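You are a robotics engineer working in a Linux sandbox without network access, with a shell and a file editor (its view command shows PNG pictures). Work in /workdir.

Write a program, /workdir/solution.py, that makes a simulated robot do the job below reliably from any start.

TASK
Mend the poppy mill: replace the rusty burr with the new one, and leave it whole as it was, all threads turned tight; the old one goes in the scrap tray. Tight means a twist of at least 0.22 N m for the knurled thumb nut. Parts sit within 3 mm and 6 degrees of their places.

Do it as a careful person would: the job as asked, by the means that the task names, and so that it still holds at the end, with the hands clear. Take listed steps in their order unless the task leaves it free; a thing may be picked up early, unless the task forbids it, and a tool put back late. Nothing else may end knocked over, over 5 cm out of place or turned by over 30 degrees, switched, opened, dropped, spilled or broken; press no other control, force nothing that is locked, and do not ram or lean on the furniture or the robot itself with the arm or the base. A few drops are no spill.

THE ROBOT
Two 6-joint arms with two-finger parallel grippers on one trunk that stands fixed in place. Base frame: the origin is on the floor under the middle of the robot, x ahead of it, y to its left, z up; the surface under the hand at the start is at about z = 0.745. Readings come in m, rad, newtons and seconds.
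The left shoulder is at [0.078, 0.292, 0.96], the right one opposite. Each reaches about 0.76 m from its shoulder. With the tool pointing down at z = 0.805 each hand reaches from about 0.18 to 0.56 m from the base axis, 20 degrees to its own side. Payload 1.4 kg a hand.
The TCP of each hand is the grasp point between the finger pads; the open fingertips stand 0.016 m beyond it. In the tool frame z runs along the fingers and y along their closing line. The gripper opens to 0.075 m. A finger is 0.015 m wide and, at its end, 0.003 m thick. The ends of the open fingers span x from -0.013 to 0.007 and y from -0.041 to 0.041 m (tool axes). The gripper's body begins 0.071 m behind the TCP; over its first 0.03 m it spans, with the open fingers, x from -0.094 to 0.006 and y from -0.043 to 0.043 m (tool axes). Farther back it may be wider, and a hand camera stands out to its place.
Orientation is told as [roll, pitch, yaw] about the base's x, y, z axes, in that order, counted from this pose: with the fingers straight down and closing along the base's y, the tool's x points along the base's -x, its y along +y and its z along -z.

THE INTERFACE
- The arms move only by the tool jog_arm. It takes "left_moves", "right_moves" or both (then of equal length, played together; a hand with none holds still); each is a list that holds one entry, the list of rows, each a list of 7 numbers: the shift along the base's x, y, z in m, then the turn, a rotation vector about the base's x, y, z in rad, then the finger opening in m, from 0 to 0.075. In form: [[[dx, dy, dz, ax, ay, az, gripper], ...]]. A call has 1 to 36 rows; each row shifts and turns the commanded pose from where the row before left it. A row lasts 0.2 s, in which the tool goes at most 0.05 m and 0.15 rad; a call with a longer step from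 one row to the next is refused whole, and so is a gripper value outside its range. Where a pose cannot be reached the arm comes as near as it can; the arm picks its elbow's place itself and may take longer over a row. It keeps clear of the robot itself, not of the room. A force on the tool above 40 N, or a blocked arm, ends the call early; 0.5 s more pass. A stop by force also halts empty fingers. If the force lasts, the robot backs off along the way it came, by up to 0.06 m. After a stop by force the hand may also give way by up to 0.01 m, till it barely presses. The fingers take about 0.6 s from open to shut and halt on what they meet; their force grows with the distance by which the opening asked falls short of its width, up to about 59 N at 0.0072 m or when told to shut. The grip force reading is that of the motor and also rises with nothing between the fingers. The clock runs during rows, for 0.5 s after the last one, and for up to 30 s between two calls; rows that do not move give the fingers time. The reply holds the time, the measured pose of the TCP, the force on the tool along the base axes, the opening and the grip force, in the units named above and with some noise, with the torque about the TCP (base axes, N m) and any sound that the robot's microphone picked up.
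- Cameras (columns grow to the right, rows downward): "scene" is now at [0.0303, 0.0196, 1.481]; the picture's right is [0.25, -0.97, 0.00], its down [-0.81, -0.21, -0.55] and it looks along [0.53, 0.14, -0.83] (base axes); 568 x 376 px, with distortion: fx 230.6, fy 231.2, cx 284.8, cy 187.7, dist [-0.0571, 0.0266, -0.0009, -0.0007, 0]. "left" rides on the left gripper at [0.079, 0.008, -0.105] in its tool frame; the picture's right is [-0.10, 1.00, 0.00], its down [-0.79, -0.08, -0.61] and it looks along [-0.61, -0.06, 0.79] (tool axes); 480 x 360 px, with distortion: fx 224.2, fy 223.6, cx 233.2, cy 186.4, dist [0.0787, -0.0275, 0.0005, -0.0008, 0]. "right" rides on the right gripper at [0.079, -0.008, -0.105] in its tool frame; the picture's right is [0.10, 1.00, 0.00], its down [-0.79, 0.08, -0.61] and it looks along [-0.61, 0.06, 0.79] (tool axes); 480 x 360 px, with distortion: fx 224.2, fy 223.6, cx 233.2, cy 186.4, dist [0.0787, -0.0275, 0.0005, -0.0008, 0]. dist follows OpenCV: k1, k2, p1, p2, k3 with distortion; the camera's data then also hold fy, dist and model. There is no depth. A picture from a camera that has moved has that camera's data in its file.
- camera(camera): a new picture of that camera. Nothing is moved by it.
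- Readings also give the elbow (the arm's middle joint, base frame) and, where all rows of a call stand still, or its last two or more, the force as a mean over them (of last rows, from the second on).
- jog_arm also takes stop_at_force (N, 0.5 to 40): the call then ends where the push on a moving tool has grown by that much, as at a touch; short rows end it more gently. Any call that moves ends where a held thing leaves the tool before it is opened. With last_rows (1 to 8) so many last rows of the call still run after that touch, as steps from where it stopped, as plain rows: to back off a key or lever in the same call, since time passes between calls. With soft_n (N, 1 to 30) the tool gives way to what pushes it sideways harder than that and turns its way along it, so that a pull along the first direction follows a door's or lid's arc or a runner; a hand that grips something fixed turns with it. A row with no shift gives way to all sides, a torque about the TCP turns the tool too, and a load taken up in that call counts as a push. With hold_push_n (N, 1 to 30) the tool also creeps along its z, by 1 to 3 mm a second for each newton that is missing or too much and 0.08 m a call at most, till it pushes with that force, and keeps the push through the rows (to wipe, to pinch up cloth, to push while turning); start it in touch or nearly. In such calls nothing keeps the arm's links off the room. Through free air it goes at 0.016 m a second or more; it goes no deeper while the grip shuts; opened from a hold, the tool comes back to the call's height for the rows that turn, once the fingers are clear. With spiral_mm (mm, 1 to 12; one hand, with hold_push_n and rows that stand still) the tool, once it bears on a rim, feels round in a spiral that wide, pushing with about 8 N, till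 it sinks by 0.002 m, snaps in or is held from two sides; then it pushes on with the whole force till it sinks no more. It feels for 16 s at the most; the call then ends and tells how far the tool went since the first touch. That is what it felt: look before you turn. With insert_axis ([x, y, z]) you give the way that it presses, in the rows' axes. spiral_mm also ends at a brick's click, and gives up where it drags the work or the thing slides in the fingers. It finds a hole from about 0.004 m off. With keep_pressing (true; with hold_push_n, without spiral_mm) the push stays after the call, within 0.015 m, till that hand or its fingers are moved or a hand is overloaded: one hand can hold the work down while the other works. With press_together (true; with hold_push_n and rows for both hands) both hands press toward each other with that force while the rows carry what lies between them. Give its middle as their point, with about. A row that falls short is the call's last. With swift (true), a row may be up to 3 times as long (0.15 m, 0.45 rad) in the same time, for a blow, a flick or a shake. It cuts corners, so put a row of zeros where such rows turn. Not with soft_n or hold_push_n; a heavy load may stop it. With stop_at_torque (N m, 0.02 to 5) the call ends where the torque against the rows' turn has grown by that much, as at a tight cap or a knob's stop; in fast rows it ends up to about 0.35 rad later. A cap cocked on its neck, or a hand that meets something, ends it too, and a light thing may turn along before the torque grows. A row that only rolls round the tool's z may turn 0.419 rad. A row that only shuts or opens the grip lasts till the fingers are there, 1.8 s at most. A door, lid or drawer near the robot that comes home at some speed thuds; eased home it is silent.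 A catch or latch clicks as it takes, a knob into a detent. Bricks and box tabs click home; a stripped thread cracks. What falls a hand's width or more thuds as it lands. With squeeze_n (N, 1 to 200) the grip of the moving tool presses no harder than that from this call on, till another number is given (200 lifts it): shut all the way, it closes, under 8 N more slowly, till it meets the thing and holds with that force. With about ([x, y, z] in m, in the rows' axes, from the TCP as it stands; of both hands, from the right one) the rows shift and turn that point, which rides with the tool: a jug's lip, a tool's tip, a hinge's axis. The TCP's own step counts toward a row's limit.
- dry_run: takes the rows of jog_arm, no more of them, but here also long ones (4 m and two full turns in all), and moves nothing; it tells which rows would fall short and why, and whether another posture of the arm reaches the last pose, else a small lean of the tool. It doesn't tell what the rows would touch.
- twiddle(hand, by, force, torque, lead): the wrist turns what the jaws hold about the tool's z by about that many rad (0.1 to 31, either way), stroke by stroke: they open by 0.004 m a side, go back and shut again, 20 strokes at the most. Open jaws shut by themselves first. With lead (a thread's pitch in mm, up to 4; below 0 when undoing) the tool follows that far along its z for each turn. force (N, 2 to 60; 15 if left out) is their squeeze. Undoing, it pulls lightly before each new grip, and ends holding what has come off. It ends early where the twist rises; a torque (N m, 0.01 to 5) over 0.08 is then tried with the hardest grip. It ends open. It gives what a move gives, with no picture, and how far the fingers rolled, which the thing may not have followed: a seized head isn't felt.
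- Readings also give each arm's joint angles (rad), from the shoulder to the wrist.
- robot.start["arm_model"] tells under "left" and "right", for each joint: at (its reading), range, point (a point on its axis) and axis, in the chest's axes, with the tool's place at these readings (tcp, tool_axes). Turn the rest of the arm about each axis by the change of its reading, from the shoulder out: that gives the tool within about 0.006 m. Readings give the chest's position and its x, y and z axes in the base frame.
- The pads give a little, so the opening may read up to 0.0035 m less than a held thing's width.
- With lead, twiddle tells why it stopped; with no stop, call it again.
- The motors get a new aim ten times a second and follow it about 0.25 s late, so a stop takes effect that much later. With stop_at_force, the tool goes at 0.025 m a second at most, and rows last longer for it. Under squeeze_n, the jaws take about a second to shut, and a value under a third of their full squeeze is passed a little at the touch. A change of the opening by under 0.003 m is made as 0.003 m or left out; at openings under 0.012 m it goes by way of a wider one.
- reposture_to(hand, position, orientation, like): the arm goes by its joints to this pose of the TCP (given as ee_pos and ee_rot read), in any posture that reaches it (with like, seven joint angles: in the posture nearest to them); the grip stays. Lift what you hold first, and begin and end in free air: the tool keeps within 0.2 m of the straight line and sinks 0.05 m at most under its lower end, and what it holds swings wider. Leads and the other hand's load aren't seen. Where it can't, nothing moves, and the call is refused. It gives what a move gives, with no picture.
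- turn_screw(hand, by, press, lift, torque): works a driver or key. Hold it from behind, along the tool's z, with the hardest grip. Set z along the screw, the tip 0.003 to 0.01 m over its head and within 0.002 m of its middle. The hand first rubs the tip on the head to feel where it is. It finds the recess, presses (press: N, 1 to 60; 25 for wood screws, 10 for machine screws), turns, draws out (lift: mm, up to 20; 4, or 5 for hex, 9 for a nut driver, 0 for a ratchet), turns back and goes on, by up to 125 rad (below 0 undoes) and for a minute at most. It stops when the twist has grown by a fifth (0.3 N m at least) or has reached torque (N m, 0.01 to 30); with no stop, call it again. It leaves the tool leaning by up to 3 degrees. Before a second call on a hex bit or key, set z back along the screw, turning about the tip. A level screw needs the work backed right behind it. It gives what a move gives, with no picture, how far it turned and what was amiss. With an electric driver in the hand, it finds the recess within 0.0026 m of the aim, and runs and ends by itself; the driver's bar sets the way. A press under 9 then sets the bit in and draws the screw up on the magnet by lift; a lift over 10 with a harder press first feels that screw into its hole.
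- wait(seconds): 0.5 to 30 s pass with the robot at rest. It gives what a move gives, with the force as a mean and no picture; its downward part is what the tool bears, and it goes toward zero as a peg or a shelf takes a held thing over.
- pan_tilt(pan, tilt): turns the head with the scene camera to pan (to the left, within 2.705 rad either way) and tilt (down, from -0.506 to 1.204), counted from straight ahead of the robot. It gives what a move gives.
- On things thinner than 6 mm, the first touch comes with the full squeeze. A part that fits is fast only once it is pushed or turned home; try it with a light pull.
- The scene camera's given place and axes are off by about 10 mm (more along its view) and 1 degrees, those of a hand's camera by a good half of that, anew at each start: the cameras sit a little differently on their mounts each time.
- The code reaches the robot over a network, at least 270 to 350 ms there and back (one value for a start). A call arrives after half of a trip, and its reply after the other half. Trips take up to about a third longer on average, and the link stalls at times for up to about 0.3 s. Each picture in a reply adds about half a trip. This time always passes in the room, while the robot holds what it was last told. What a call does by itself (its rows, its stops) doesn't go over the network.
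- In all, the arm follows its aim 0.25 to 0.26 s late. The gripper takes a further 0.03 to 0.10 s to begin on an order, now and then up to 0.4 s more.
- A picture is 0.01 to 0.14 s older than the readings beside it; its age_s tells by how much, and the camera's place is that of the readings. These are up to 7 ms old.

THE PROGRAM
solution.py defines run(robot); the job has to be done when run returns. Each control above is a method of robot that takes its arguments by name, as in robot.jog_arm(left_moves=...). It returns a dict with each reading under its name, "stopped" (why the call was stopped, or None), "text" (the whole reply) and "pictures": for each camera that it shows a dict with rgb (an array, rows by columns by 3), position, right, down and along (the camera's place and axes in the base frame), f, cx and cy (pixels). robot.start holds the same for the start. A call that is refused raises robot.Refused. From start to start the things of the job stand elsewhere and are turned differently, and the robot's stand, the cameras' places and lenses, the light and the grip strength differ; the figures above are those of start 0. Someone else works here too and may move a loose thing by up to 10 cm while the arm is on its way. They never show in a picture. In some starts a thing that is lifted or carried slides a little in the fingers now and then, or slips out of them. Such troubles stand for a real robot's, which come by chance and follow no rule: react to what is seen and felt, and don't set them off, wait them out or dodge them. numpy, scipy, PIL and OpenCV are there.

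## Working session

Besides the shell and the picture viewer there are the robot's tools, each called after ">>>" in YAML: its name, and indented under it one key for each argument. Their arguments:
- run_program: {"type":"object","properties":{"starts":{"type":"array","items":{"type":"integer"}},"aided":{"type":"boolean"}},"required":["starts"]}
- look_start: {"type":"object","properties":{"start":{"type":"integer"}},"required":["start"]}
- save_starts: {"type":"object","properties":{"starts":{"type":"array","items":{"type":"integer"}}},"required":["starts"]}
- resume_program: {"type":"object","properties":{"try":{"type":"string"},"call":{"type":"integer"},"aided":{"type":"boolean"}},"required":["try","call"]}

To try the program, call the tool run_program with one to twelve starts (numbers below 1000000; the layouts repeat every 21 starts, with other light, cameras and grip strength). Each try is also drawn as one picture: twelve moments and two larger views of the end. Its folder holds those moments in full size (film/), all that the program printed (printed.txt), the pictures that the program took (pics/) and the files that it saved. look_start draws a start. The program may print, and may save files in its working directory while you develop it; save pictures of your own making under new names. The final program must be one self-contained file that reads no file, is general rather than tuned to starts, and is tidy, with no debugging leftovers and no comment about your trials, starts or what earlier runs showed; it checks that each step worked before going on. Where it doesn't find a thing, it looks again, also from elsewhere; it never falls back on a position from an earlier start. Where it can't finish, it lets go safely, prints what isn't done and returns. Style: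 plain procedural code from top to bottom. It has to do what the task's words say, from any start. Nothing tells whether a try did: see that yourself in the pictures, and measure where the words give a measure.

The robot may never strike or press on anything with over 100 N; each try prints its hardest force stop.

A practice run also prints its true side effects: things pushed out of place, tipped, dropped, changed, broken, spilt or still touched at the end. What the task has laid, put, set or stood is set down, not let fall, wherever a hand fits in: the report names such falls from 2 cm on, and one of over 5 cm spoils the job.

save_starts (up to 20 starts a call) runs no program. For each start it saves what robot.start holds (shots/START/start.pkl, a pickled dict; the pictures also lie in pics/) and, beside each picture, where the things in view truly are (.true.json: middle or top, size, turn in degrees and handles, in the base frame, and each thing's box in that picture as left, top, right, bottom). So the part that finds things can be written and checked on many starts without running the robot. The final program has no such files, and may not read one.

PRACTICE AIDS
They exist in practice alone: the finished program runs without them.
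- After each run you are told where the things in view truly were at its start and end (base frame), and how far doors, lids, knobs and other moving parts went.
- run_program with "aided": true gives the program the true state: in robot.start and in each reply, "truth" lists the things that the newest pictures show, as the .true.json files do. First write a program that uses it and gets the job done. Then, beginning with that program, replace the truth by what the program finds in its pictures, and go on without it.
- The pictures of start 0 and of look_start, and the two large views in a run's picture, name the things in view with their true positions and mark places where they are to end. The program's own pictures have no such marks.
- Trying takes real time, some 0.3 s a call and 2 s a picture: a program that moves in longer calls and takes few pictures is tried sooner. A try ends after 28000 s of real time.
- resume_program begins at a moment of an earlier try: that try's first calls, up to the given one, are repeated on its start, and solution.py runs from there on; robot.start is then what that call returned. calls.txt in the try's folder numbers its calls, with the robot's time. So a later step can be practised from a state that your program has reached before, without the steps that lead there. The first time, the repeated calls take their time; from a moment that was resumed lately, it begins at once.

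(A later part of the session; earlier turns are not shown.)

```bash
cd /workdir && cat > /tmp/m.py <<'E'
import pickle,re,glob,sys
sys.path.insert(0,'/workdir')
import dev,numpy as np
sol=dev.load()
class R0: start=pickle.load(open('shots/0/start.pkl','rb'))
sol.set_up(R0); a=sol.world.left; a.errors[:]=0; a.high[2]=3
o=pickle.load(open(glob.glob('runs/027*/map.pkl')[0],'rb')); xs=np.arange(.36,.175,-.01); tab={}
hand=np.r_[sol.BODY,sol.both_fingers(sol.FINGER,.075)]
for y,yaw,lean,t in o:
    m=re.search(r'short: row ([\d, ]+)\(row \d+: ([^;]*)',t); bad=[int(k) for k in m.group(1).replace(',',' ').split()] if m else []
    k=19
    while k in bad: k-=1
    if k==0: s='   -none-   '
    elif k==19: s='    all ok  '
    else:
        p=np.array([xs[k-1],y,.01]); R=sol.attitude(sol.bearing(a,p)+np.radians(yaw),np.radians(lean)); q,room=sol.joints_for(a,p,R); P=p+hand@R.T
        s=f"{xs[k-1]*100:.0f} h{P[:,0].min()*100:3.0f} e{np.degrees(q[2]):3.0f} {m.group(2)[8:9] if m else ''}"
    tab.setdefault((yaw,lean),[]).append(s)
print(' '*11,'         | '.join('%5.2f'%y for y in(-.16,-.05,.05,.15,.25,.35,.45)))
for k,v in tab.items(): print('%4d %4d'%k,' | '.join(x.ljust(14) for x in v))
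E
python /tmp/m.py
```

```text
            -0.16         | -0.05         |  0.05         |  0.15         |  0.25         |  0.35         |  0.45
  95  -22     all ok     |     all ok     | 19 h 12 e128 w | 20 h 14 e145 w | 22 h 15 e152 w | 26 h 15 e144 w | 24 h 10 e139 w
 -95  -22 29 h 15 e 43 c | 29 h 15 e 89 w | 29 h 15 e113 w | 28 h 15 e131 w | 26 h 15 e144 w | 22 h 15 e152 w | 20 h 14 e145 w
   0    0 23 h 16 e 14 c | 23 h 16 e 87 w | 22 h 14 e116 w | 21 h 12 e138 w | 20 h  9 e153 w | 20 h  9 e153 w |     all ok    
  60    0 19 h  8 e 55 c |     all ok     |     all ok     |     all ok     | 21 h 11 e155 w | 23 h 15 e151 w | 23 h 14 e139 w
 -60    0 27 h 15 e 30 c | 27 h 16 e 87 w | 26 h 15 e115 w | 24 h 15 e138 w | 23 h 15 e151 w | 21 h 11 e155 w |     all ok    
 100    0 20 h  9 e 69 c | 20 h 10 e107 w | 21 h 11 e130 w | 22 h 14 e148 w | 23 h 15 e157 w | 26 h 15 e151 w | 24 h 12 e144 w
-100    0 27 h 15 e 56 c | 28 h 16 e 95 w | 28 h 16 e120 w | 28 h 16 e137 w | 26 h 15 e151 w | 23 h 15 e157 w | 22 h 14 e148 w
   0   26 24 h 16 e 90 w | 24 h 14 e121 w | 25 h 13 e142 w | 29 h 15 e151 w | 31 h 15 e156 w | 31 h 15 e156 w | 30 h 15 e149 w
 -70   26 25 h 15 e 68 w | 25 h 15 e105 w | 25 h 15 e128 w | 24 h 15 e148 w | 23 h 15 e160 w | 24 h 13 e158 w | 22 h  7 e151 w
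  70   26 31 h 15 e 54 w | 31 h 15 e 95 w | 31 h 16 e118 w | 29 h 15 e138 w | 26 h 15 e154 w | 23 h 15 e160 w | 23 h 14 e149 w
```

```bash
cd /workdir && cat > /tmp/e.py <<'E'
import sys; sys.path.insert(0,'/workdir')
from ed import *
func('fit_upright','''def fit_upright(view, thing, shape, doubt, change, doubt_left):
    """Fit a thing from a rough start. The foot and the tray have strong edges within their outline,
    so they are first fitted by their hue alone, in two ways, of which the better one counts."""
    plain = thing in (world.foot, world.tray)

    def edges_at(change, levels=99):
        edges = outline(view, shape, change)
        edges.tint[edges.level == 0] = plain * thing.hue / norm(thing.hue)
        return select(edges, edges.shown & (edges.level < levels) & ((edges.level != 1) | (not plain)))

    starts, rough = [(change, doubt_left, 0)], edges_at(change, 1)
    if plain and len(rough.uv):
        tone = view.logs @ thing.hue
        tone = np.clip(tone - np.median(sample(tone, rough.uv + 12 * rough.normal)), -0.9, 0)
        starts = [refine(altered(view, rgb=image), lambda change: edges_at(change, 1), doubt, change, (10, 5, 3))
                  for image in (view.rgb, tone[..., None] * 30 * thing.hue)]
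    return max((refine(view, edges_at, doubt, start + scatter(view, edges_at(start), 2 * left), (3, 2, 2))
                for start, left, _ in starts), key=lambda result: result[2])
''')
E
python /tmp/e.py; time python /tmp/u.py
cat > shapeba.py <<'E'
"""fit shape constants over many views"""
import dev,collect,numpy as np,copy
from scipy.optimize import least_squares
sol=dev.load(); sol.make_things()
def ba(ds,make,x0,sx,prior,tint=None,rounds=4,levels=None):
    x=np.array(x0,float); ch=np.zeros((len(ds),6)); sx=np.array(sx,float)
    def shape(d,x): return make(copy.copy(d['thing']),x)
    for it in range(rounds):
        H=np.diag(1/sx**2); g=(np.array(x0)-x)/sx**2; keep=[]; res=[]
        for i,d in enumerate(ds):
            v=d['view']; s=shape(d,x); P=prior(d)
            def edges_at(c):
                e=sol.outline(v,s,c)
                if tint is not None: e.tint[e.level==0]=tint
                return sol.select(e,e.shown&(levels(e) if levels else True))
            ch[i],_,sh=sol.refine(v,edges_at,P,ch[i],(3,2,2)); e=edges_at(ch[i]); off,st=sol.find_edges(v,e,2); w=(st>10)/(1+(2*off)**2)/.25
            A=np.einsum('ni,nij->nj',e.normal,e.slope); B=[]
            for k in range(len(x)):
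                dx=np.zeros(len(x)); dx[k]=sx[k]*.05 if sx[k]>.05 else .01; e2=sol.outline(v,shape(d,x+dx),ch[i]); D=np.linalg.norm(e.uv[:,None]-e2.uv[None],axis=2); j=D.argmin(1)
                B.append(((e2.uv[j]-e.uv)*e.normal).sum(1)/dx[k]*(D.min(1)<.6))
            B=np.array(B).T; Haa=np.linalg.inv(P)+A.T@(w[:,None]*A); Hab=A.T@(w[:,None]*B); ga=A.T@(w*off)-np.linalg.solve(P,ch[i])
            H+=B.T@(w[:,None]*B)-Hab.T@np.linalg.solve(Haa,Hab); g+=B.T@(w*off)-Hab.T@np.linalg.solve(Haa,ga); res.append(sh)
        x=x+np.linalg.solve(H,g); print(x.round(2).tolist(),'sd',np.sqrt(np.diag(np.linalg.inv(H))).round(2).tolist(),'share %.2f'%np.mean(res))
    return x,ch
E
cat > /tmp/b.py <<'E'
import sys; sys.path.insert(0,'/workdir')
from shapeba import *
ds=[d for d in collect.fits('026') if d['thing'].power>2]
def make(t,x): t.bands=np.array([[x[0],x[1],55,x[2]]])/1000; t.power=x[3]; return t
x,ch=ba(ds,make,[55,0,22,14],[2,3,1,5],lambda d:np.diag(np.square([.01,.01,.01,.02,.02,.02])),tint=[-.7,.7,0],rounds=6); print(ch[:,:3]*1000,np.degrees(ch[:,3:]))
E
python /tmp/b.py
```

```text
024_start0 13 [16.3  7.2 -2.7  5.7] [16.4  7.  -2.7  5.6] [16.2  7.4 -2.8  5.7]
024_start12 7 [ 1.7 -1.   1.1  8.3] [ 1.7 -1.   1.1  8.4] [ 1.7 -1.   1.1  8.3]
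024_start2 7 [ 1.1 -1.   0.1  8.1] [ 1.1 -1.   0.1  8.2] [ 1.  -1.   0.1  8.1]
024_start2 13 [19.7  6.2  0.8  5.3] [20.   6.4  0.9  5.3] [19.7  6.2  0.8  5.4]
025_start0 217 [1.3 0.2 7.9 8.6] [1.3 0.3 7.9 8.6] [1.4 0.4 7.5 8.7]
025_start0 219 [-2.3 -2.3  3.5  8.4] [-2.2 -2.1  3.3  8.4] [-2.2 -2.1  3.4  8.3]
026_start0 259 [ 0.6 -1.   3.5  9.1] [ 0.2 -0.   3.4  8.9] [ 0.3 -0.2  3.4  9.1]
026_start0 265 [-1.2 -2.4  0.3 10. ] [-1.3 -2.6  0.3 10. ] [-1.3 -2.5  0.3 10. ]
026_start0 288 [-1.4 -1.6  3.3  9.5] [-1.4 -1.6  3.3  9.5] [-1.4 -1.6  3.3  9.5]
[55.26, 2.01, 21.78, 11.97] sd [0.3, 1.57, 0.95, 2.19] share 0.84
[55.47, 2.95, 21.68, 11.77] sd [0.33, 1.53, 0.95, 1.51] share 0.87
[55.65, 3.67, 21.6, 11.83] sd [0.32, 1.5, 0.95, 1.44] share 0.89
[55.71, 4.04, 21.57, 11.8] sd [0.32, 1.5, 0.95, 1.44] share 0.90
[55.74, 4.24, 21.54, 11.79] sd [0.32, 1.49, 0.95, 1.43] share 0.90
[55.78, 4.34, 21.53, 11.8] sd [0.32, 1.49, 0.95, 1.42] share 0.90
[[-2.7 -1.6  1.2]
 [ 0.3 -0.2  0.4]] [[ 0.5 -0.3  0.2]
 [ 0.4 -0.   0.1]]
real	0m50.792s
user	0m30.778s
sys	0m2.293s
```

```bash
cd /workdir && python - <<'E'
import dev,numpy as np
o=dev.records('runs/026_start0')
for n in (227,229,234):
    print(n,[(t['name'],t['centre'],t.get('tilt')) for t in o[n-213][2]['truth'] if t['name'] in('rusty burr','scrap tray')])
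for n in (228,230,231,232,233): r=o[n-213][2]; print(n,r['right_ee_pos'],r['right_wrist_force'],r['right_joint angles'])
E
cat > /tmp/v.py <<'E'
import sys; sys.path.insert(0,'/workdir')
import dev,collect,numpy as np,cv2
sol=dev.load(); sol.make_things(); W=sol.world; ims=[]
for d in collect.fits('024'):
    if d['kind']!='mill' or d['n']!=13 or d['run']=='024_start12': continue
    v=d['view']; doubt=np.diag(np.square([.004,.004,.006,.015,.015,.001])); c,dl,s=sol.fit_upright(v,W.foot,d['thing'],doubt,np.zeros(6),doubt)
    for ch in(np.zeros(6),c):
        e=sol.outline(v,d['thing'],ch); im=cv2.resize(v.rgb[:,:,::-1].astype(np.uint8),None,fx=3,fy=3,interpolation=cv2.INTER_CUBIC)
        for u,w in e.uv[e.shown]: cv2.circle(im,(int(u*3+1),int(w*3+1)),1,(0,255,255),-1)
        m=(e.uv.min(0)+e.uv.max(0))*1.5; ims.append(cv2.rotate(cv2.getRectSubPix(im,(380,520),tuple(m)),cv2.ROTATE_180))
cv2.imwrite('/workdir/v/a.png',np.hstack(ims))
E
python /tmp/v.py
```

```text
227 [('rusty burr', [0.286, -0.065, 0.769], 1), ('scrap tray', [0.543, -0.088, 0.756], 0)]
229 [('rusty burr', [0.555, -0.085, 0.801], 1), ('scrap tray', [0.543, -0.088, 0.756], 0)]
234 [('rusty burr', [0.55, -0.087, 0.755], 0), ('scrap tray', [0.544, -0.088, 0.756], 0)]
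228 [0.5546, -0.0852, 0.8144] [0.2, 0.7, 0.5] [0.424, 0.948, 0.0, 1.115, 0.646, 1.613, -0.005]
230 [0.5487, -0.0878, 0.7781] [1.8, 1.5, -0.4] [0.417, 0.979, 0.0, 1.206, 0.531, 1.595, 0.003]
231 [0.5498, -0.0872, 0.7728] [2.8, 1.9, 6.0] [0.419, 0.979, 0.0, 1.232, 0.49, 1.602, 0.005]
232 [0.5489, -0.0877, 0.7712] [-3.6, -1.3, -0.5] [0.419, 0.979, 0.0, 1.237, 0.487, 1.602, 0.005]
233 [0.5532, -0.0859, 0.8034] [1.8, 0.1, -2.7] [0.419, 0.941, 0.0, 1.176, 0.579, 1.602, 0.005]
```

View /workdir/v/a.png

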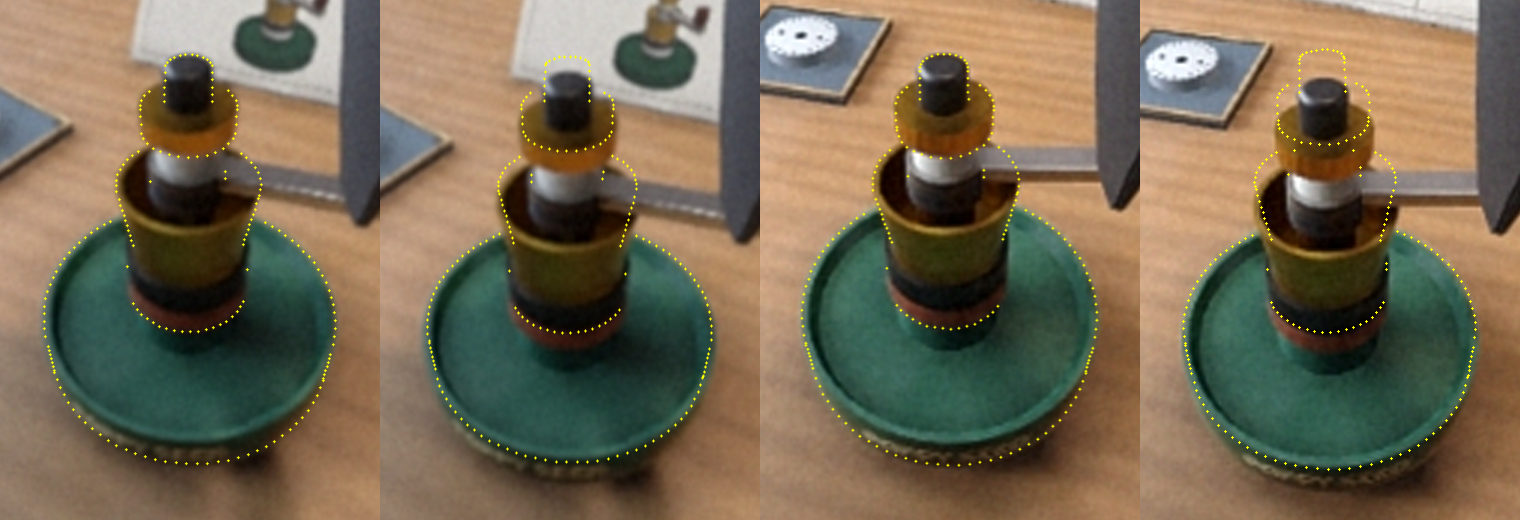

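```bash
cd /workdir && cat > /tmp/e.py <<'E'
import sys; sys.path.insert(0,'/workdir')
from ed import *
func('fit_upright','''def fit_upright(view, thing, shape, doubt, rough, rough_doubt):
    """Fit a thing from a rough start. The foot and the tray have strong edges within their outline,
    so where the fit is poor it is tried again from one that goes by their hue alone."""
    plain = thing in (world.foot, world.tray)

    def edges_at(change, levels=99):
        edges = outline(view, shape, change)
        edges.tint[edges.level == 0] = plain * thing.hue / norm(thing.hue)
        return select(edges, edges.shown & (edges.level < levels) & ((edges.level != 1) | (not plain)))

    def fit_from(start, doubt_left, *_):
        return refine(view, edges_at, doubt, start + scatter(view, edges_at(start), 2 * doubt_left), (3, 2, 2))

    fits, rim = [fit_from(rough, rough_doubt)], edges_at(rough, 1)
    if plain and len(rim.uv) and fits[0][2] < 0.9:
        tone = view.logs @ thing.hue
        tone = np.clip(tone - np.median(sample(tone, rim.uv + 12 * rim.normal)), -0.9, 0)
        for image in (view.rgb, tone[..., None] * 30 * thing.hue):
            fits.append(fit_from(*refine(altered(view, rgb=image), lambda change: edges_at(change, 1), doubt, rough, (10, 5, 3))))
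    return max(fits, key=lambda result: result[2])
''')
rep('[(55, 0, 55, 22)], (-2, 2, 0), power=14)','[(55.5, 4, 55, 21.5)], (-2, 2, 0), power=12)')
rep("weight=2.2","weight=2.6"); rep("                              weight=2.6)","                              weight=3.0)"); rep("weight=4.5","weight=5.0")
rep("ELBOW_LIMIT = 2.5\n","ELBOW_LIMIT = 2.5\nTRUNK_FRONT = 0.19\n")
rep('''        if abs(wrap(yaw - bearing(arm, p))) < 120 * DEG and clearance(p + hand @ R.T, cylinders) > 0.008:
''','''        points = p + hand @ R.T
        if abs(wrap(yaw - bearing(arm, p))) < 120 * DEG and points[:, 0].min() > TRUNK_FRONT and clearance(points, cylinders) > 0.008:
''')
rep("np.mgrid[0.26:0.43:0.02, -0.16:0.51:0.02, 0:1]","np.mgrid[0.26:0.43:0.02, -0.16:0.47:0.02, 0:1]")
func('send','''def find_aim(arm, reply):
    """After a pose out of reach the robot's aim is not known, so aim it at where the hand is."""
    try:
        world.robot.reposture_to(hand=arm.name, position=reply[arm.name + "_ee_pos"], orientation=reply[arm.name + "_ee_rot"],
                                 like=reply[arm.name + "_joint angles"])
    except world.robot.Refused:
        pass


def send(arm, commands, **options):
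    """Play joint commands, one a row."""
    commands = np.clip(commands, arm.low + 0.01, arm.high + 0.05 * (np.arange(6) == 2) - 0.01)
    p, R, _ = forward(arm, arm.command)
    rows = []
    for q in commands:
        p_next, R_next, _ = forward(arm, q)
        step = np.r_[p_next - p, turn_of(R_next @ R.T)].round(7)
        count = int(max(norm(step[:3]) / 0.049, norm(step[3:]) / 0.148) / (3 if options.get("swift") else 1)) + 1
        rows += [(step / count).tolist() + [float(arm.opening)]] * count
        p, R = p_next, R_next
    arm.command = commands[-1]
    for begin in range(0, len(rows), 36):
        reply = world.robot.jog_arm(**{arm.name + "_moves": [rows[begin:begin + 36]]}, **options)
        read(reply)
        short = "out of reach" in reply["text"]
        if short:
            find_aim(arm, reply)
        if short or reply["stopped"]:
            arm.command = arm.q
            break
    if arm.part and arm.width < arm.part.width - 0.006:
        part, arm.part, arm.load = arm.part, None, 0.0
        part.place = "lost"
        raise Trouble(f"the {part.name} slipped out of the fingers")
    if short or reply["stopped"]:
        raise Trouble(f"the {arm.name} arm was stopped")
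''')
rep('''

class Slipped(Trouble):
    """The held part has left the fingers."""
''','')
rep('''    done = send(arm, commands, **options)
    if done and free and not push:''','''    send(arm, commands, **options)
    if free and not push:''')
rep('''2 * FRICTION)
    return done
''','''2 * FRICTION)


def press(arm, push):
    """Push down, with the arm eased each time to where the held part leads it, till it sinks no more."""
    for _ in range(6):
        height = arm.p[2]
        drive(arm, [arm.q], push=push)
        if arm.p[2] > height - MM:
            return
''')
rep("    return drive(arm, pace(arm, line(arm, p, R), step, 0.13), **options)","    drive(arm, pace(arm, line(arm, p, R), step, 0.13), **options)")
rep("    return drive(arm, pace(arm, path, 0.06, swing_step)","    drive(arm, pace(arm, path, 0.06, swing_step)")
rep('''    if not drive(arm, [q for leg in legs for q in pace(arm, leg, 0.06)], swift=True):
        raise Trouble(f"the {arm.name} arm was stopped on its way")
''','''    drive(arm, [q for leg in legs for q in pace(arm, leg, 0.06)], swift=True)
''')
rep('''    height = place[2] - MM
    for _ in range(6):
        go(arm, *held_pose(arm, np.r_[place[:2], height], yaw), step=0.008, push=2.5)
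        if part.p[2] > height - 0.003:
            break
        height = part.p[2] - 0.003
    else:
        raise Trouble(f"the {part.name} finds nothing to rest on")
''','''    go(arm, *held_pose(arm, place - MM * UP, yaw), step=0.008, push=2.5)
    press(arm, 7)
''')
rep('''                       for slack in (0, 5, -5) for extra in np.arange(0, 6, key[1])]
''','''                       for slack in (0, 5, -5) for extra in np.arange(0, 6, key[1])]
            choices.sort(key=lambda choice: wrap(choice[0] - bearing(arm, part.p)) < 0)
''')
rep('''        go(arm, arm.p - (part.p[2] - AXLE_TOP + 0.002) * UP, arm.R, step=0.004, push=4)
        if part is world.cap:
            drive(arm, [arm.q], push=14)
        if part.p[2] < AXLE_TOP - 0.005:
            return
''','''        go(arm, arm.p - (part.p[2] - AXLE_TOP + 0.008) * UP, arm.R, step=0.004, push=3)
        if part is world.cap:
            press(arm, 16)
            drive(arm, [arm.q], push=0.5)
        if part.p[2] < AXLE_TOP - 0.007:
            return
''')
rep("        go(arm, arm.p + 0.005 * UP, arm.R, free=False)\n","        go(arm, arm.p + 0.005 * UP, arm.R, push=-2)\n")
func('slide_home','''def lower(height, yaw):
    """Slide the held part down the axle, to about a height, till it bears on something."""
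    arm = world.left
    if arm.part.p[2] > height + 0.012:
        go(arm, *held_pose(arm, world.foot.p + (height + 0.008) * UP, yaw), step=0.015, free=False)
    go(arm, *held_pose(arm, world.foot.p + height * UP, yaw), step=0.004, push=3)
    press(arm, 8)
    return arm.part.p[2]


def slide_home(part, seat):
    """Slide the held part down to its seat. One with holes is first set on top of its pins, turned
    out of line, so that the drop onto them can be told from that height."""
    arm, key = world.left, keyed_yaw(part)
    yaw = yaw_of(arm.R) + (wrap(key[0] - yaw_of(part.R), key[1]) if key else 0)
    if part not in (world.new, world.hopper):
        if lower(seat, yaw) < seat + 0.003:
            return
        raise Trouble(f"the {part.name} does not go home")
    on_pins = lower(seat + PIN, yaw - 22 * DEG * np.sign(wrap(yaw - bearing(arm, arm.p))))
    for extra in np.array([0, 2.5, -2.5, 5, -5, 7.5, -7.5, 10, -10]) * DEG:
        go(arm, *held_pose(arm, world.foot.p + (on_pins + 0.005) * UP, yaw_of(arm.R)), step=0.005, push=-2)
        go(arm, *held_pose(arm, world.foot.p + (on_pins + 0.005) * UP, yaw + extra), free=False)
        if lower(on_pins - 0.004, yaw + extra) < on_pins - 0.6 * PIN:
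            return
    raise Trouble(f"the {part.name} does not drop onto its pins")
''')
rep("PITCH = 0.00125\n","PIN = 0.006\nPITCH = 0.00125\n")
s=open('/workdir/dev.py').read()
s=s.replace("""            else:
                if s.n+1-s.n0>=len(s.old)""","""            else:
                while s.n+1-s.n0<len(s.old) and s.old[s.n+1-s.n0][0]=='spy': s.n+=1
                if s.n+1-s.n0>=len(s.old)""").replace("""    def __getattr__(s,k):""","""    def spy(s):
        if s.live and s.spying: r=s.live.camera(camera='scene'); s.n+=1; s.put('spy',{},r); return True
    spying=False
    def __getattr__(s,k):""").replace("def run(robot,resume=None,main=None,patch=None,","def run(robot,resume=None,main=None,patch=None,spy=False,").replace("    if patch: patch(sol,r)\n    play(sol,r,open('log.txt'","    r.spying=spy\n    if patch: patch(sol,r)\n    play(sol,r,open('log.txt'")
open('/workdir/dev.py','w').write(s)
s=open('/workdir/hooks.py').read()
s=s.replace("    wrap('twist',","""    def on_press(out,arm,push):
        if r.spy(): log('spy',vs(arm.part),'mill yaw',r.truth['poppy mill foot']['yaw'])
    wrap('press',on_press)
    wrap('twist',""").replace("p=sol.true_pose(arm,path[-1])[0]; log('drive',len(path),'push',push,armst(arm),'miss',(arm.p-p)*1000,'' if not arm.part else f'part={(arm.part.p-W.foot.p)*1000}')",
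"p=sol.true_pose(arm,path[-1])[0]; log('drive'+(f' push {push}' if push else ''),armst(arm),'miss',(arm.p-p)*1000,'' if not arm.part else f'z={arm.part.p[2]*1000:.1f}',f'F={r.last[arm.name+\"_wrist_force\"][2]}' if push else '')")
s=s.replace("def log(*a): print(f'{r.n:3d} {r.t:5.1f}','  '*depth[0],*a,file=f,flush=True)","def log(*a): print(re.sub(r'(?<=\\[) +| +(?=\\])','',re.sub(' +',' ',' '.join(map(str,[r.n,round(r.t),*a])))),file=f,flush=True)").replace("import numpy as np, cv2, os, inspect","import numpy as np, cv2, os, re")
s=s.replace("""s=f'{thing.name} rel={c} yaw={np.degrees(sol.yaw_of(thing.R)):.1f} tilt={np.degrees(thing.R[:2,2])}'""","""s=f'{thing.name} {c} yaw={np.degrees(sol.yaw_of(thing.R)):.1f}'+(f' tilt={np.degrees(thing.R[:2,2])}' if thing.place=='hand' else '')""").replace(""" tyaw={t['yaw']} ttilt={t['tilt']}\"""",""" true {t['yaw']:.0f},{t['tilt']}\"""").replace(""" sd={np.sqrt(np.diag(d))[3]*57.3:.2f}""","")
open('/workdir/hooks.py','w').write(s)
E
python /tmp/e.py; python /tmp/u.py; ./go.sh "resume=('026_start0',239),spy=True"
```

```text
024_start0 136 [-0.  -0.1  0.  10. ] [-0.  -0.1  0.  10. ] [3.8 3.6 0.1 9.5]
024_start12 7 [ 1.7 -1.   1.1  8.3] [ 1.7 -1.   1.1  8.4] [ 1.7 -1.   1.1  8.4]
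024_start12 126 [ 0.  -0.  -0.   9.9] [4.5 1.  0.4 9.1] [1.7 4.3 0.2 9.5]
024_start2 7 [ 1.1 -1.   0.1  8.1] [ 1.1 -1.   0.1  8.2] [ 1.  -1.   0.1  8.1]
024_start2 82 [-0.  0.  0. 10.] [-0. -0.  0. 10.] [3.4 3.5 0.3 9.6]
025_start0 217 [1.3 0.2 7.9 8.6] [1.3 0.3 7.9 8.6] [1.4 0.4 7.5 8.7]
025_start0 219 [-2.3 -2.3  3.5  8.4] [-2.2 -2.1  3.3  8.4] [-2.1 -2.1  3.4  8.4]
026_start0 259 [ 0.9 -1.5  3.7  9.4] [ 0.6 -0.9  3.5  9.2] [ 0.7 -1.2  3.6  9.2]
026_start0 265 [-1.2 -2.5  0.2 10. ] [-1.3 -2.6  0.2 10. ] [-1.2 -2.5  0.3 10. ]
026_start0 288 [-1.4 -1.6  3.3  9.5] [-1.4 -1.6  3.3  9.5] [-1.4 -1.6  3.3  9.5]
```

>>> resume_program:
  try: "026_start0"
  call: 239
  aided: true

```text
start 0: the program ran to its end; ended at 578 s after 106 calls; force stops 0; side effects: none; picture: runs/028_start0/film.png
truly, at the start (base frame, m): poppy mill foot middle [0.441, 0.165, 0.821], turned -83.0 degrees; new burr middle [0.528, 0.369, 0.757], turned -105.0 degrees; dark runner middle [0.441, 0.165, 0.809], turned -83.0 degrees; brass hopper middle [0.441, 0.165, 0.837], turned -83.0 degrees; mill crank middle [0.445, 0.131, 0.868], turned -83.0 degrees; thrust collar middle [0.441, 0.165, 0.867], turned -83.0 degrees; knurled thumb nut middle [0.441, 0.165, 0.88], turned -83.0 degrees; axle cap middle [0.441, 0.165, 0.896], turned -83.0 degrees; rusty burr middle [0.441, 0.165, 0.793], turned -83.0 degrees; scrap top [0.543, -0.088, 0.749], turned -113.0 degrees; serviette middle [0.544, -0.363, 0.766], its own corners [[0.512, -0.341, 0.746], [0.521, -0.447, 0.746], [0.634, -0.363, 0.757], [0.534, -0.266, 0.746]], 22% lying open; scrap tray middle [0.543, -0.088, 0.756], turned -113.0 degrees; spares board middle [0.528, 0.369, 0.75], turned -105.0 degrees
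truly, at the end (base frame, m): poppy mill foot middle [0.441, 0.165, 0.821], turned -83.0 degrees; new burr middle [0.441, 0.164, 0.793], turned -84.0 degrees; dark runner middle [0.442, 0.164, 0.809], turned -82.0 degrees; brass hopper middle [0.263, 0.307, 0.769], turned 29.0 degrees; mill crank middle [0.293, 0.324, 0.8], turned 29.0 degrees; thrust collar middle [0.263, 0.227, 0.751], turned -84.0 degrees; knurled thumb nut middle [0.34, 0.267, 0.752], turned 79.0 degrees; axle cap middle [0.318, 0.205, 0.753], turned -83.0 degrees; rusty burr middle [0.548, -0.089, 0.755], turned -141.0 degrees; scrap top [0.543, -0.088, 0.749], turned -113.0 degrees; spares board middle [0.528, 0.369, 0.75], turned -105.0 degrees; scrap tray middle [0.543, -0.088, 0.756], turned -113.0 degrees; mill leaflet middle [0.756, 0.094, 0.878], turned -91.0 degrees; serviette middle [0.544, -0.363, 0.766], its own corners [[0.512, -0.341, 0.746], [0.521, -0.447, 0.746], [0.634, -0.363, 0.757], [0.534, -0.266, 0.746]], 22% lying open
EXC Trouble('the hopper is out of reach')
calls 345 t 577.8 real 282
```

```bash
cd /workdir && cut -c1-170 runs/028_start0/log.txt | grep -v "> find_on\|> pick_up"
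```

```text
239 428 === step 8
239 428 > put_on new burr
239 428 > fetch new burr 1.308 -0.349
240 432 drive p=[87.7 204.3 49.6] yaw=7 w=75.0 miss [-1.2 2.3 1.6] 
241 432 table True share=0.83 n=90 d=[-5.7 3.1 -0.5][0.2 -0.1 0.2] sweep=0.74 | new burr [83.8 204.5 12.] yaw=0.0 ERR=[-3.2 0.5 -0.] true -105,0
241 432 yaw 0.704080730676651 new burr [83.8 204.5 12.] yaw=76.2 ERR=[-3.2 0.5 -0.] true -105,0
242 436 drive p=[84.1 206.2 47.6] yaw=7 w=75.0 miss [0.3 1.8 -0.4] 
243 436 table True share=0.83 n=90 d=[-0.4 3. -0.2][0.1 -0. 0.2] sweep=0.75 | new burr [84.1 206.8 12.] yaw=76.2 ERR=[-2.9 2.8 -0.] true -105,0
243 436 yaw 0.7447533309459686 new burr [84.1 206.8 12.] yaw=73.9 ERR=[-2.9 2.8 -0.] true -105,0
244 438 drive p=[82.9 205.9 17.7] yaw=7 w=75.0 miss [-1.2 -0.9 0.2] 
244 438 nudge miss [-1.2 -0.9 0.2]
245 439 fingers 0.0 p=[83.8 205.9 18.4] yaw=7 w=53.0
246 441 drive p=[80.4 204.6 26.7] yaw=7 w=53.0 miss [-1.5 -1. -4.5] z=14.3 
247 441 held True share=0.88 n=68 d=[0.5 0.1 0.2][0.3 0.3 -0.] hold [4.5 0. 11.4] lean 26.4
247 441 yaw 0.7326545665661494 new burr [81.2 204.7 20.5] yaw=77.6 tilt=[1. -0.3] ERR=[-3.8 1.7 -0.5] true -105,0
247 441 > set_down left [360. 40. 0.] 0.106
248 447 drive p=[-99.5 -118. 25.6] yaw=6 w=53.0 miss [-2. -2.7 1.4] z=13.4 
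249 449 drive push 2.5 p=[-95.8 -119. 14.9] yaw=6 w=53.0 miss [0.6 -2.7 2.3] z=2.7 F=3.8
250 450 drive push 7 p=[-96.3 -119.8 15.] yaw=6 w=53.0 miss [-0.5 -0.7 0.1] z=2.8 F=3.6
251 450 spy new burr [-95.3 -119.8 8.8] yaw=76.6 tilt=[-0.2 0.7] ERR=[-2.3 -0.8 2.8] true -106,0 mill yaw -83.0
252 452 fingers 0.075 p=[-97.8 -118.6 14.6] yaw=6 w=75.0
253 453 drive p=[-96.5 -118.9 43.7] yaw=6 w=75.0 miss [1.4 -0.3 -1.4] 
254 453 table True share=0.88 n=90 d=[0.7 0.5 3.8][-0.1 -0.2 -0.1] sweep=0.94 | new burr [-94.6 -120. 6.] yaw=76.6 ERR=[-1.6 -1. -0.] true -106,0
255 458 drive p=[-94.9 -118.4 42.3] yaw=54 w=75.0 miss [-0.2 1.6 0.3] 
256 458 table True share=1.00 n=81 d=[1.3 -0.8 2.7][0. -0.2 0.1] sweep=0.96 | new burr [-93.8 -120.8 6.] yaw=76.6 ERR=[-0.8 -1.8 -0.] true -106,0
256 458 yaw 0.8899145722389221 new burr [-93.8 -120.8 6.] yaw=74.5 ERR=[-0.8 -1.8 -0.] true -106,0
257 460 drive p=[-93.2 -121.6 12.1] yaw=54 w=75.0 miss [0.6 -0.8 0.6] 
257 460 nudge miss [0.6 -0.8 0.6]
258 462 fingers 0.0 p=[-93.2 -121.5 12.6] yaw=54 w=53.0
259 463 drive p=[-94.8 -119.3 24.7] yaw=54 w=53.0 miss [-0.8 1.5 -1.5] z=12.1 
259 463 > thread_on new burr 1.308
260 467 drive p=[11.4 41.7 174.7] yaw=75 w=53.0 miss [0.8 2.3 1.1] z=162.1 
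261 467 held True share=0.97 n=68 d=[-0.3 -1.5 -0.2][0.8 -0.3 0.] hold [-3.2 -0.1 12.5] lean -20.9
261 467 mill True share=0.89 n=157 d=[-2.1 0.8 -2.4][-0.1 0.3 -0.2] sweep=0.93 | new burr [13.1 39. 172.6] yaw=96.1 tilt=[-1.5 -0.9] ERR=[-0.9 0. 3.6] true -85,1
261 467 yaw 0.7948459625244141 mill [0. 0. 76.] yaw=-83.1 ERR=[0. 0. 0.] true -83,0
261 467 yaw 0.7391542792320251 new burr [13.1 39. 172.6] yaw=96.0 tilt=[-1.5 -0.9] ERR=[-0.9 0. 3.6] true -85,1
262 470 drive p=[2.4 1.6 172.3] yaw=75 w=53.0 miss [2. 0.2 -0.5] z=159.5 
263 471 drive p=[1.5 2.1 168.3] yaw=75 w=53.0 miss [1.2 0.6 0.5] z=155.5 
265 473 nudge miss [0.2 0.2 0.6]
266 473 held True share=0.97 n=66 d=[-0. -0. 0.][0.3 -0.2 -0.] hold [-3.1 -0. 12.5] lean -21.3
266 473 mill True share=1.00 n=59 d=[-1.5 -0.9 0.2][-0.1 0.2 0.1] sweep=0.90 | new burr [1. 0.6 161.] yaw=95.6 tilt=[-0.1 -0.1] ERR=[-1. -0.4 3.] true -85,2
269 477 nudge miss [0.2 0.1 1.1]
270 479 drive push 3 p=[0.5 1.8 151.] yaw=75 w=53.0 miss [-0.7 0.4 -7.4] z=138.3 F=0.2
270 479 > slide_home new burr 0.042
271 482 drive p=[-0.3 0.4 68.6] yaw=55 w=53.0 miss [-0.7 -1.3 1.4] z=55.8 
272 483 drive push 3 p=[0.8 0.3 64.5] yaw=55 w=53.0 miss [-0.8 -0.6 2.2] z=51.7 F=2.8
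273 484 drive push 8 p=[1.5 2.2 63.9] yaw=55 w=53.0 miss [0.8 1.8 -0.6] z=51.1 F=4.4
274 484 spy new burr [0.6 0.8 57.1] yaw=75.4 tilt=[0. 0.5] ERR=[0.6 0.8 2.1] true -105,2 mill yaw -83.0
275 486 drive push -2 p=[0.8 0.4 71.7] yaw=55 w=53.0 miss [0.4 -1.3 4.4] z=59.0 F=-3.6
276 488 drive p=[1.6 1.7 66.6] yaw=76 w=53.0 miss [1.2 0.1 -2.3] z=53.8 
277 490 drive push 3 p=[1.5 1.5 57.5] yaw=76 w=53.0 miss [0.2 0.3 -3.9] z=44.7 F=0.9
278 491 drive push 8 p=[1.7 2.3 56.6] yaw=76 w=53.0 miss [0.2 0.8 -0.9] z=43.9 F=4.0
279 491 spy new burr [1.4 0.8 49.9] yaw=96.9 tilt=[-0.3 -0.3] ERR=[1.4 1.8 1.9] true -84,1 mill yaw -83.0
280 493 fingers 0.075 p=[-0.7 4.8 54.2] yaw=76 w=75.0
281 495 drive p=[-2. 2.4 80.1] yaw=76 w=75.0 miss [-2. 2.4 -3.4] 
282 495 mill True share=0.89 n=202 d=[-0.6 -1.9 0.3][0.1 0.1 -0.] sweep=0.89 | 
282 495 === step 9
282 495 > put_on runner
282 495 > fetch runner 1.308 -0.349
283 499 drive p=[-201.5 -31.5 41.7] yaw=55 w=75.0 miss [-3.4 1.9 -2.3] 
284 499 table True share=0.90 n=82 d=[-2.4 1.2 -0.6][-0. 0.1 -0.1] sweep=0.77 | runner [-199.9 -32.6 10.] yaw=-96.9 ERR=[-0.9 -1.6 -0.] true -94,0
284 499 yaw 0.9018632074197134 runner [-199.9 -32.6 10.] yaw=-93.6 ERR=[-0.9 -1.6 -0.] true -94,0
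285 502 drive p=[-201.1 -32.2 11.2] yaw=55 w=75.0 miss [-1.2 0.4 -1.3] 
286 503 nudge miss [-0.8 -0.1 -0.8]
287 504 fingers 0.0 p=[-200.5 -32.9 11.4] yaw=55 w=51.0
288 506 drive p=[-198.4 -32.9 26.1] yaw=55 w=51.0 miss [2.7 -0.5 0.4] z=14.7 
288 506 > thread_on runner 1.308
289 509 drive p=[10.7 40. 176.5] yaw=74 w=51.0 miss [0.2 1. 4.1] z=165.1 
290 509 held True share=0.88 n=65 d=[0. 0.4 -0.2][1.3 -0.4 0.] hold [-4.9 0.1 10.6] lean -21.5
290 509 mill True share=0.97 n=190 d=[-2. 1.9 -2.2][0.2 0.4 -0.1] sweep=0.91 | runner [12.2 39.1 176.8] yaw=-74.1 tilt=[-1.9 -1.4] ERR=[-0.8 0.1 0.8] true -71,1
290 509 yaw 0.8290184438228607 runner [12.2 39.1 176.8] yaw=-70.6 tilt=[-1.9 -1.4] ERR=[-0.8 0.1 0.8] true -71,1
291 512 drive p=[1.3 -0.3 174.5] yaw=75 w=51.0 miss [1.4 0.4 2.8] z=162.8 
292 514 drive p=[2.2 -0.5 169.5] yaw=75 w=51.0 miss [2.3 0.2 2.8] z=157.8 
297 519 nudge miss [0.1 -0.2 -0.4]
298 519 held True share=0.90 n=63 d=[0.1 0. -0.4][1. -0.3 -0.] hold [-5.1 -0. 11.] lean -22.6
298 519 mill True share=1.00 n=79 d=[-1.5 -1.9 -0.6][0.2 -0.1 0.2] sweep=0.90 | runner [2.4 2.1 164.2] yaw=-70.2 tilt=[0.5 -0.1] ERR=[0.4 1.1 2.2] true -70,2
304 526 nudge miss [0.3 0.3 1.1]
305 528 drive push 3 p=[3.2 -1.9 166.3] yaw=75 w=51.0 miss [2.4 -1.2 8.3] z=154.2 F=7.2
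306 528 held True share=0.89 n=62 d=[-0. 0. -0.1][0.1 -0.1 0.] hold [-5.2 0. 11.] lean -22.8
306 528 mill True share=1.00 n=55 d=[2.5 -1.1 0.3][-0.1 -0.4 0.] sweep=0.91 | runner [2.2 -1.5 163.9] yaw=-69.6 tilt=[0.6 2.1] ERR=[0.2 0.5 1.9] true -69,5
307 530 drive push -2 p=[3. -1.7 172.2] yaw=76 w=51.0 miss [1.5 -0.1 3.] z=160.0 F=-5.2
308 531 drive p=[1.4 -2.7 169.5] yaw=75 w=51.0 miss [1.5 -2.2 2.4] z=157.4 
314 538 nudge miss [-0.1 0.1 1.3]
315 540 drive push 3 p=[2.4 -2.1 166.1] yaw=75 w=51.0 miss [1.9 -1.3 7.9] z=153.9 F=6.3
316 541 drive push -2 p=[3.1 -2.2 173.5] yaw=75 w=51.0 miss [1.4 -0.5 4.3] z=161.3 F=-5.2
317 542 drive p=[3.8 -0.6 169.9] yaw=75 w=51.0 miss [2.3 -0.1 2.8] z=157.8 
322 547 nudge miss [0.5 0.1 0.5]
323 549 drive push 3 p=[5.4 -2.3 165.9] yaw=75 w=51.0 miss [2.8 -1.5 7.8] z=153.7 F=6.5
324 551 drive push -2 p=[6.3 -1.8 172.3] yaw=75 w=51.0 miss [1.6 0.2 3.4] z=160.1 F=-5.0
325 552 drive p=[2.1 0. 167.] yaw=75 w=51.0 miss [1.4 -0.9 -0.1] z=154.9 
329 556 nudge miss [0.1 -0.2 -0.3]
330 558 drive push 3 p=[4. -0.9 165.8] yaw=75 w=51.0 miss [2.6 -1.2 7.7] z=153.6 F=6.3
331 560 drive push -2 p=[3.7 -1.2 171.] yaw=75 w=51.0 miss [0.4 -0.7 2.2] z=158.8 F=-5.3
332 561 drive p=[-2. 0.3 167.6] yaw=75 w=51.0 miss [-1.1 -0.6 0.4] z=155.4 
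337 566 nudge miss [-0.3 0.1 -0.2]
338 568 drive push 3 p=[-1. 1.2 154.1] yaw=75 w=51.0 miss [-0.4 0.6 -4.] z=141.9 F=0.5
338 568 > slide_home runner 0.054
339 571 drive p=[-1.8 -0.1 73.5] yaw=63 w=51.0 miss [-0.8 -0.1 1.1] z=61.3 
340 573 drive push 3 p=[-0.1 -0.2 68.5] yaw=63 w=51.0 miss [-0.8 0.6 0.6] z=56.4 F=3.4
341 574 drive push 8 p=[-0.1 0.7 68.1] yaw=63 w=51.0 miss [0. 0.9 -0.4] z=55.9 F=4.9
342 574 spy runner [0.1 1.1 65.9] yaw=-82.1 tilt=[-0.1 -0.2] ERR=[-0.9 1.1 0.9] true -82,3 mill yaw -83.0
343 576 fingers 0.075 p=[0.6 2.8 67.2] yaw=63 w=75.0
344 578 drive p=[-0.8 1.2 94.3] yaw=63 w=75.0 miss [-0.8 1.2 -2.2] 
345 578 mill True share=0.90 n=183 d=[-1. -1.6 0.7][-0.1 -0.1 -0.] sweep=0.91 | 
345 578 yaw 0.7405830174684525 runner [0. 0. 64.] yaw=-81.5 ERR=[-1. 1. -0.] true -82,0
345 578 === step 10
345 578 > put_on hopper
345 578 > fetch hopper -1.422 0.000
345 578 EXC Trouble('the hopper is out of reach')
345 578 EXC Trouble('the hopper is out of reach')
Traceback (most recent call last):
  File "/tmp/sol_4127.py", line 1339, in put_on
    fetch(part, yaw, lean)
    ~~~~~^^^^^^^^^^^^^^^^^
  File "/workdir/hooks.py", line 27, in g
    try: out=fn(*a,**k)
             ~~^^^^^^^^
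  File "/tmp/sol_4127.py", line 1267, in fetch
    raise Trouble(f"the {part.name} is out of reach")
sol.Trouble: the hopper is out of reach
```

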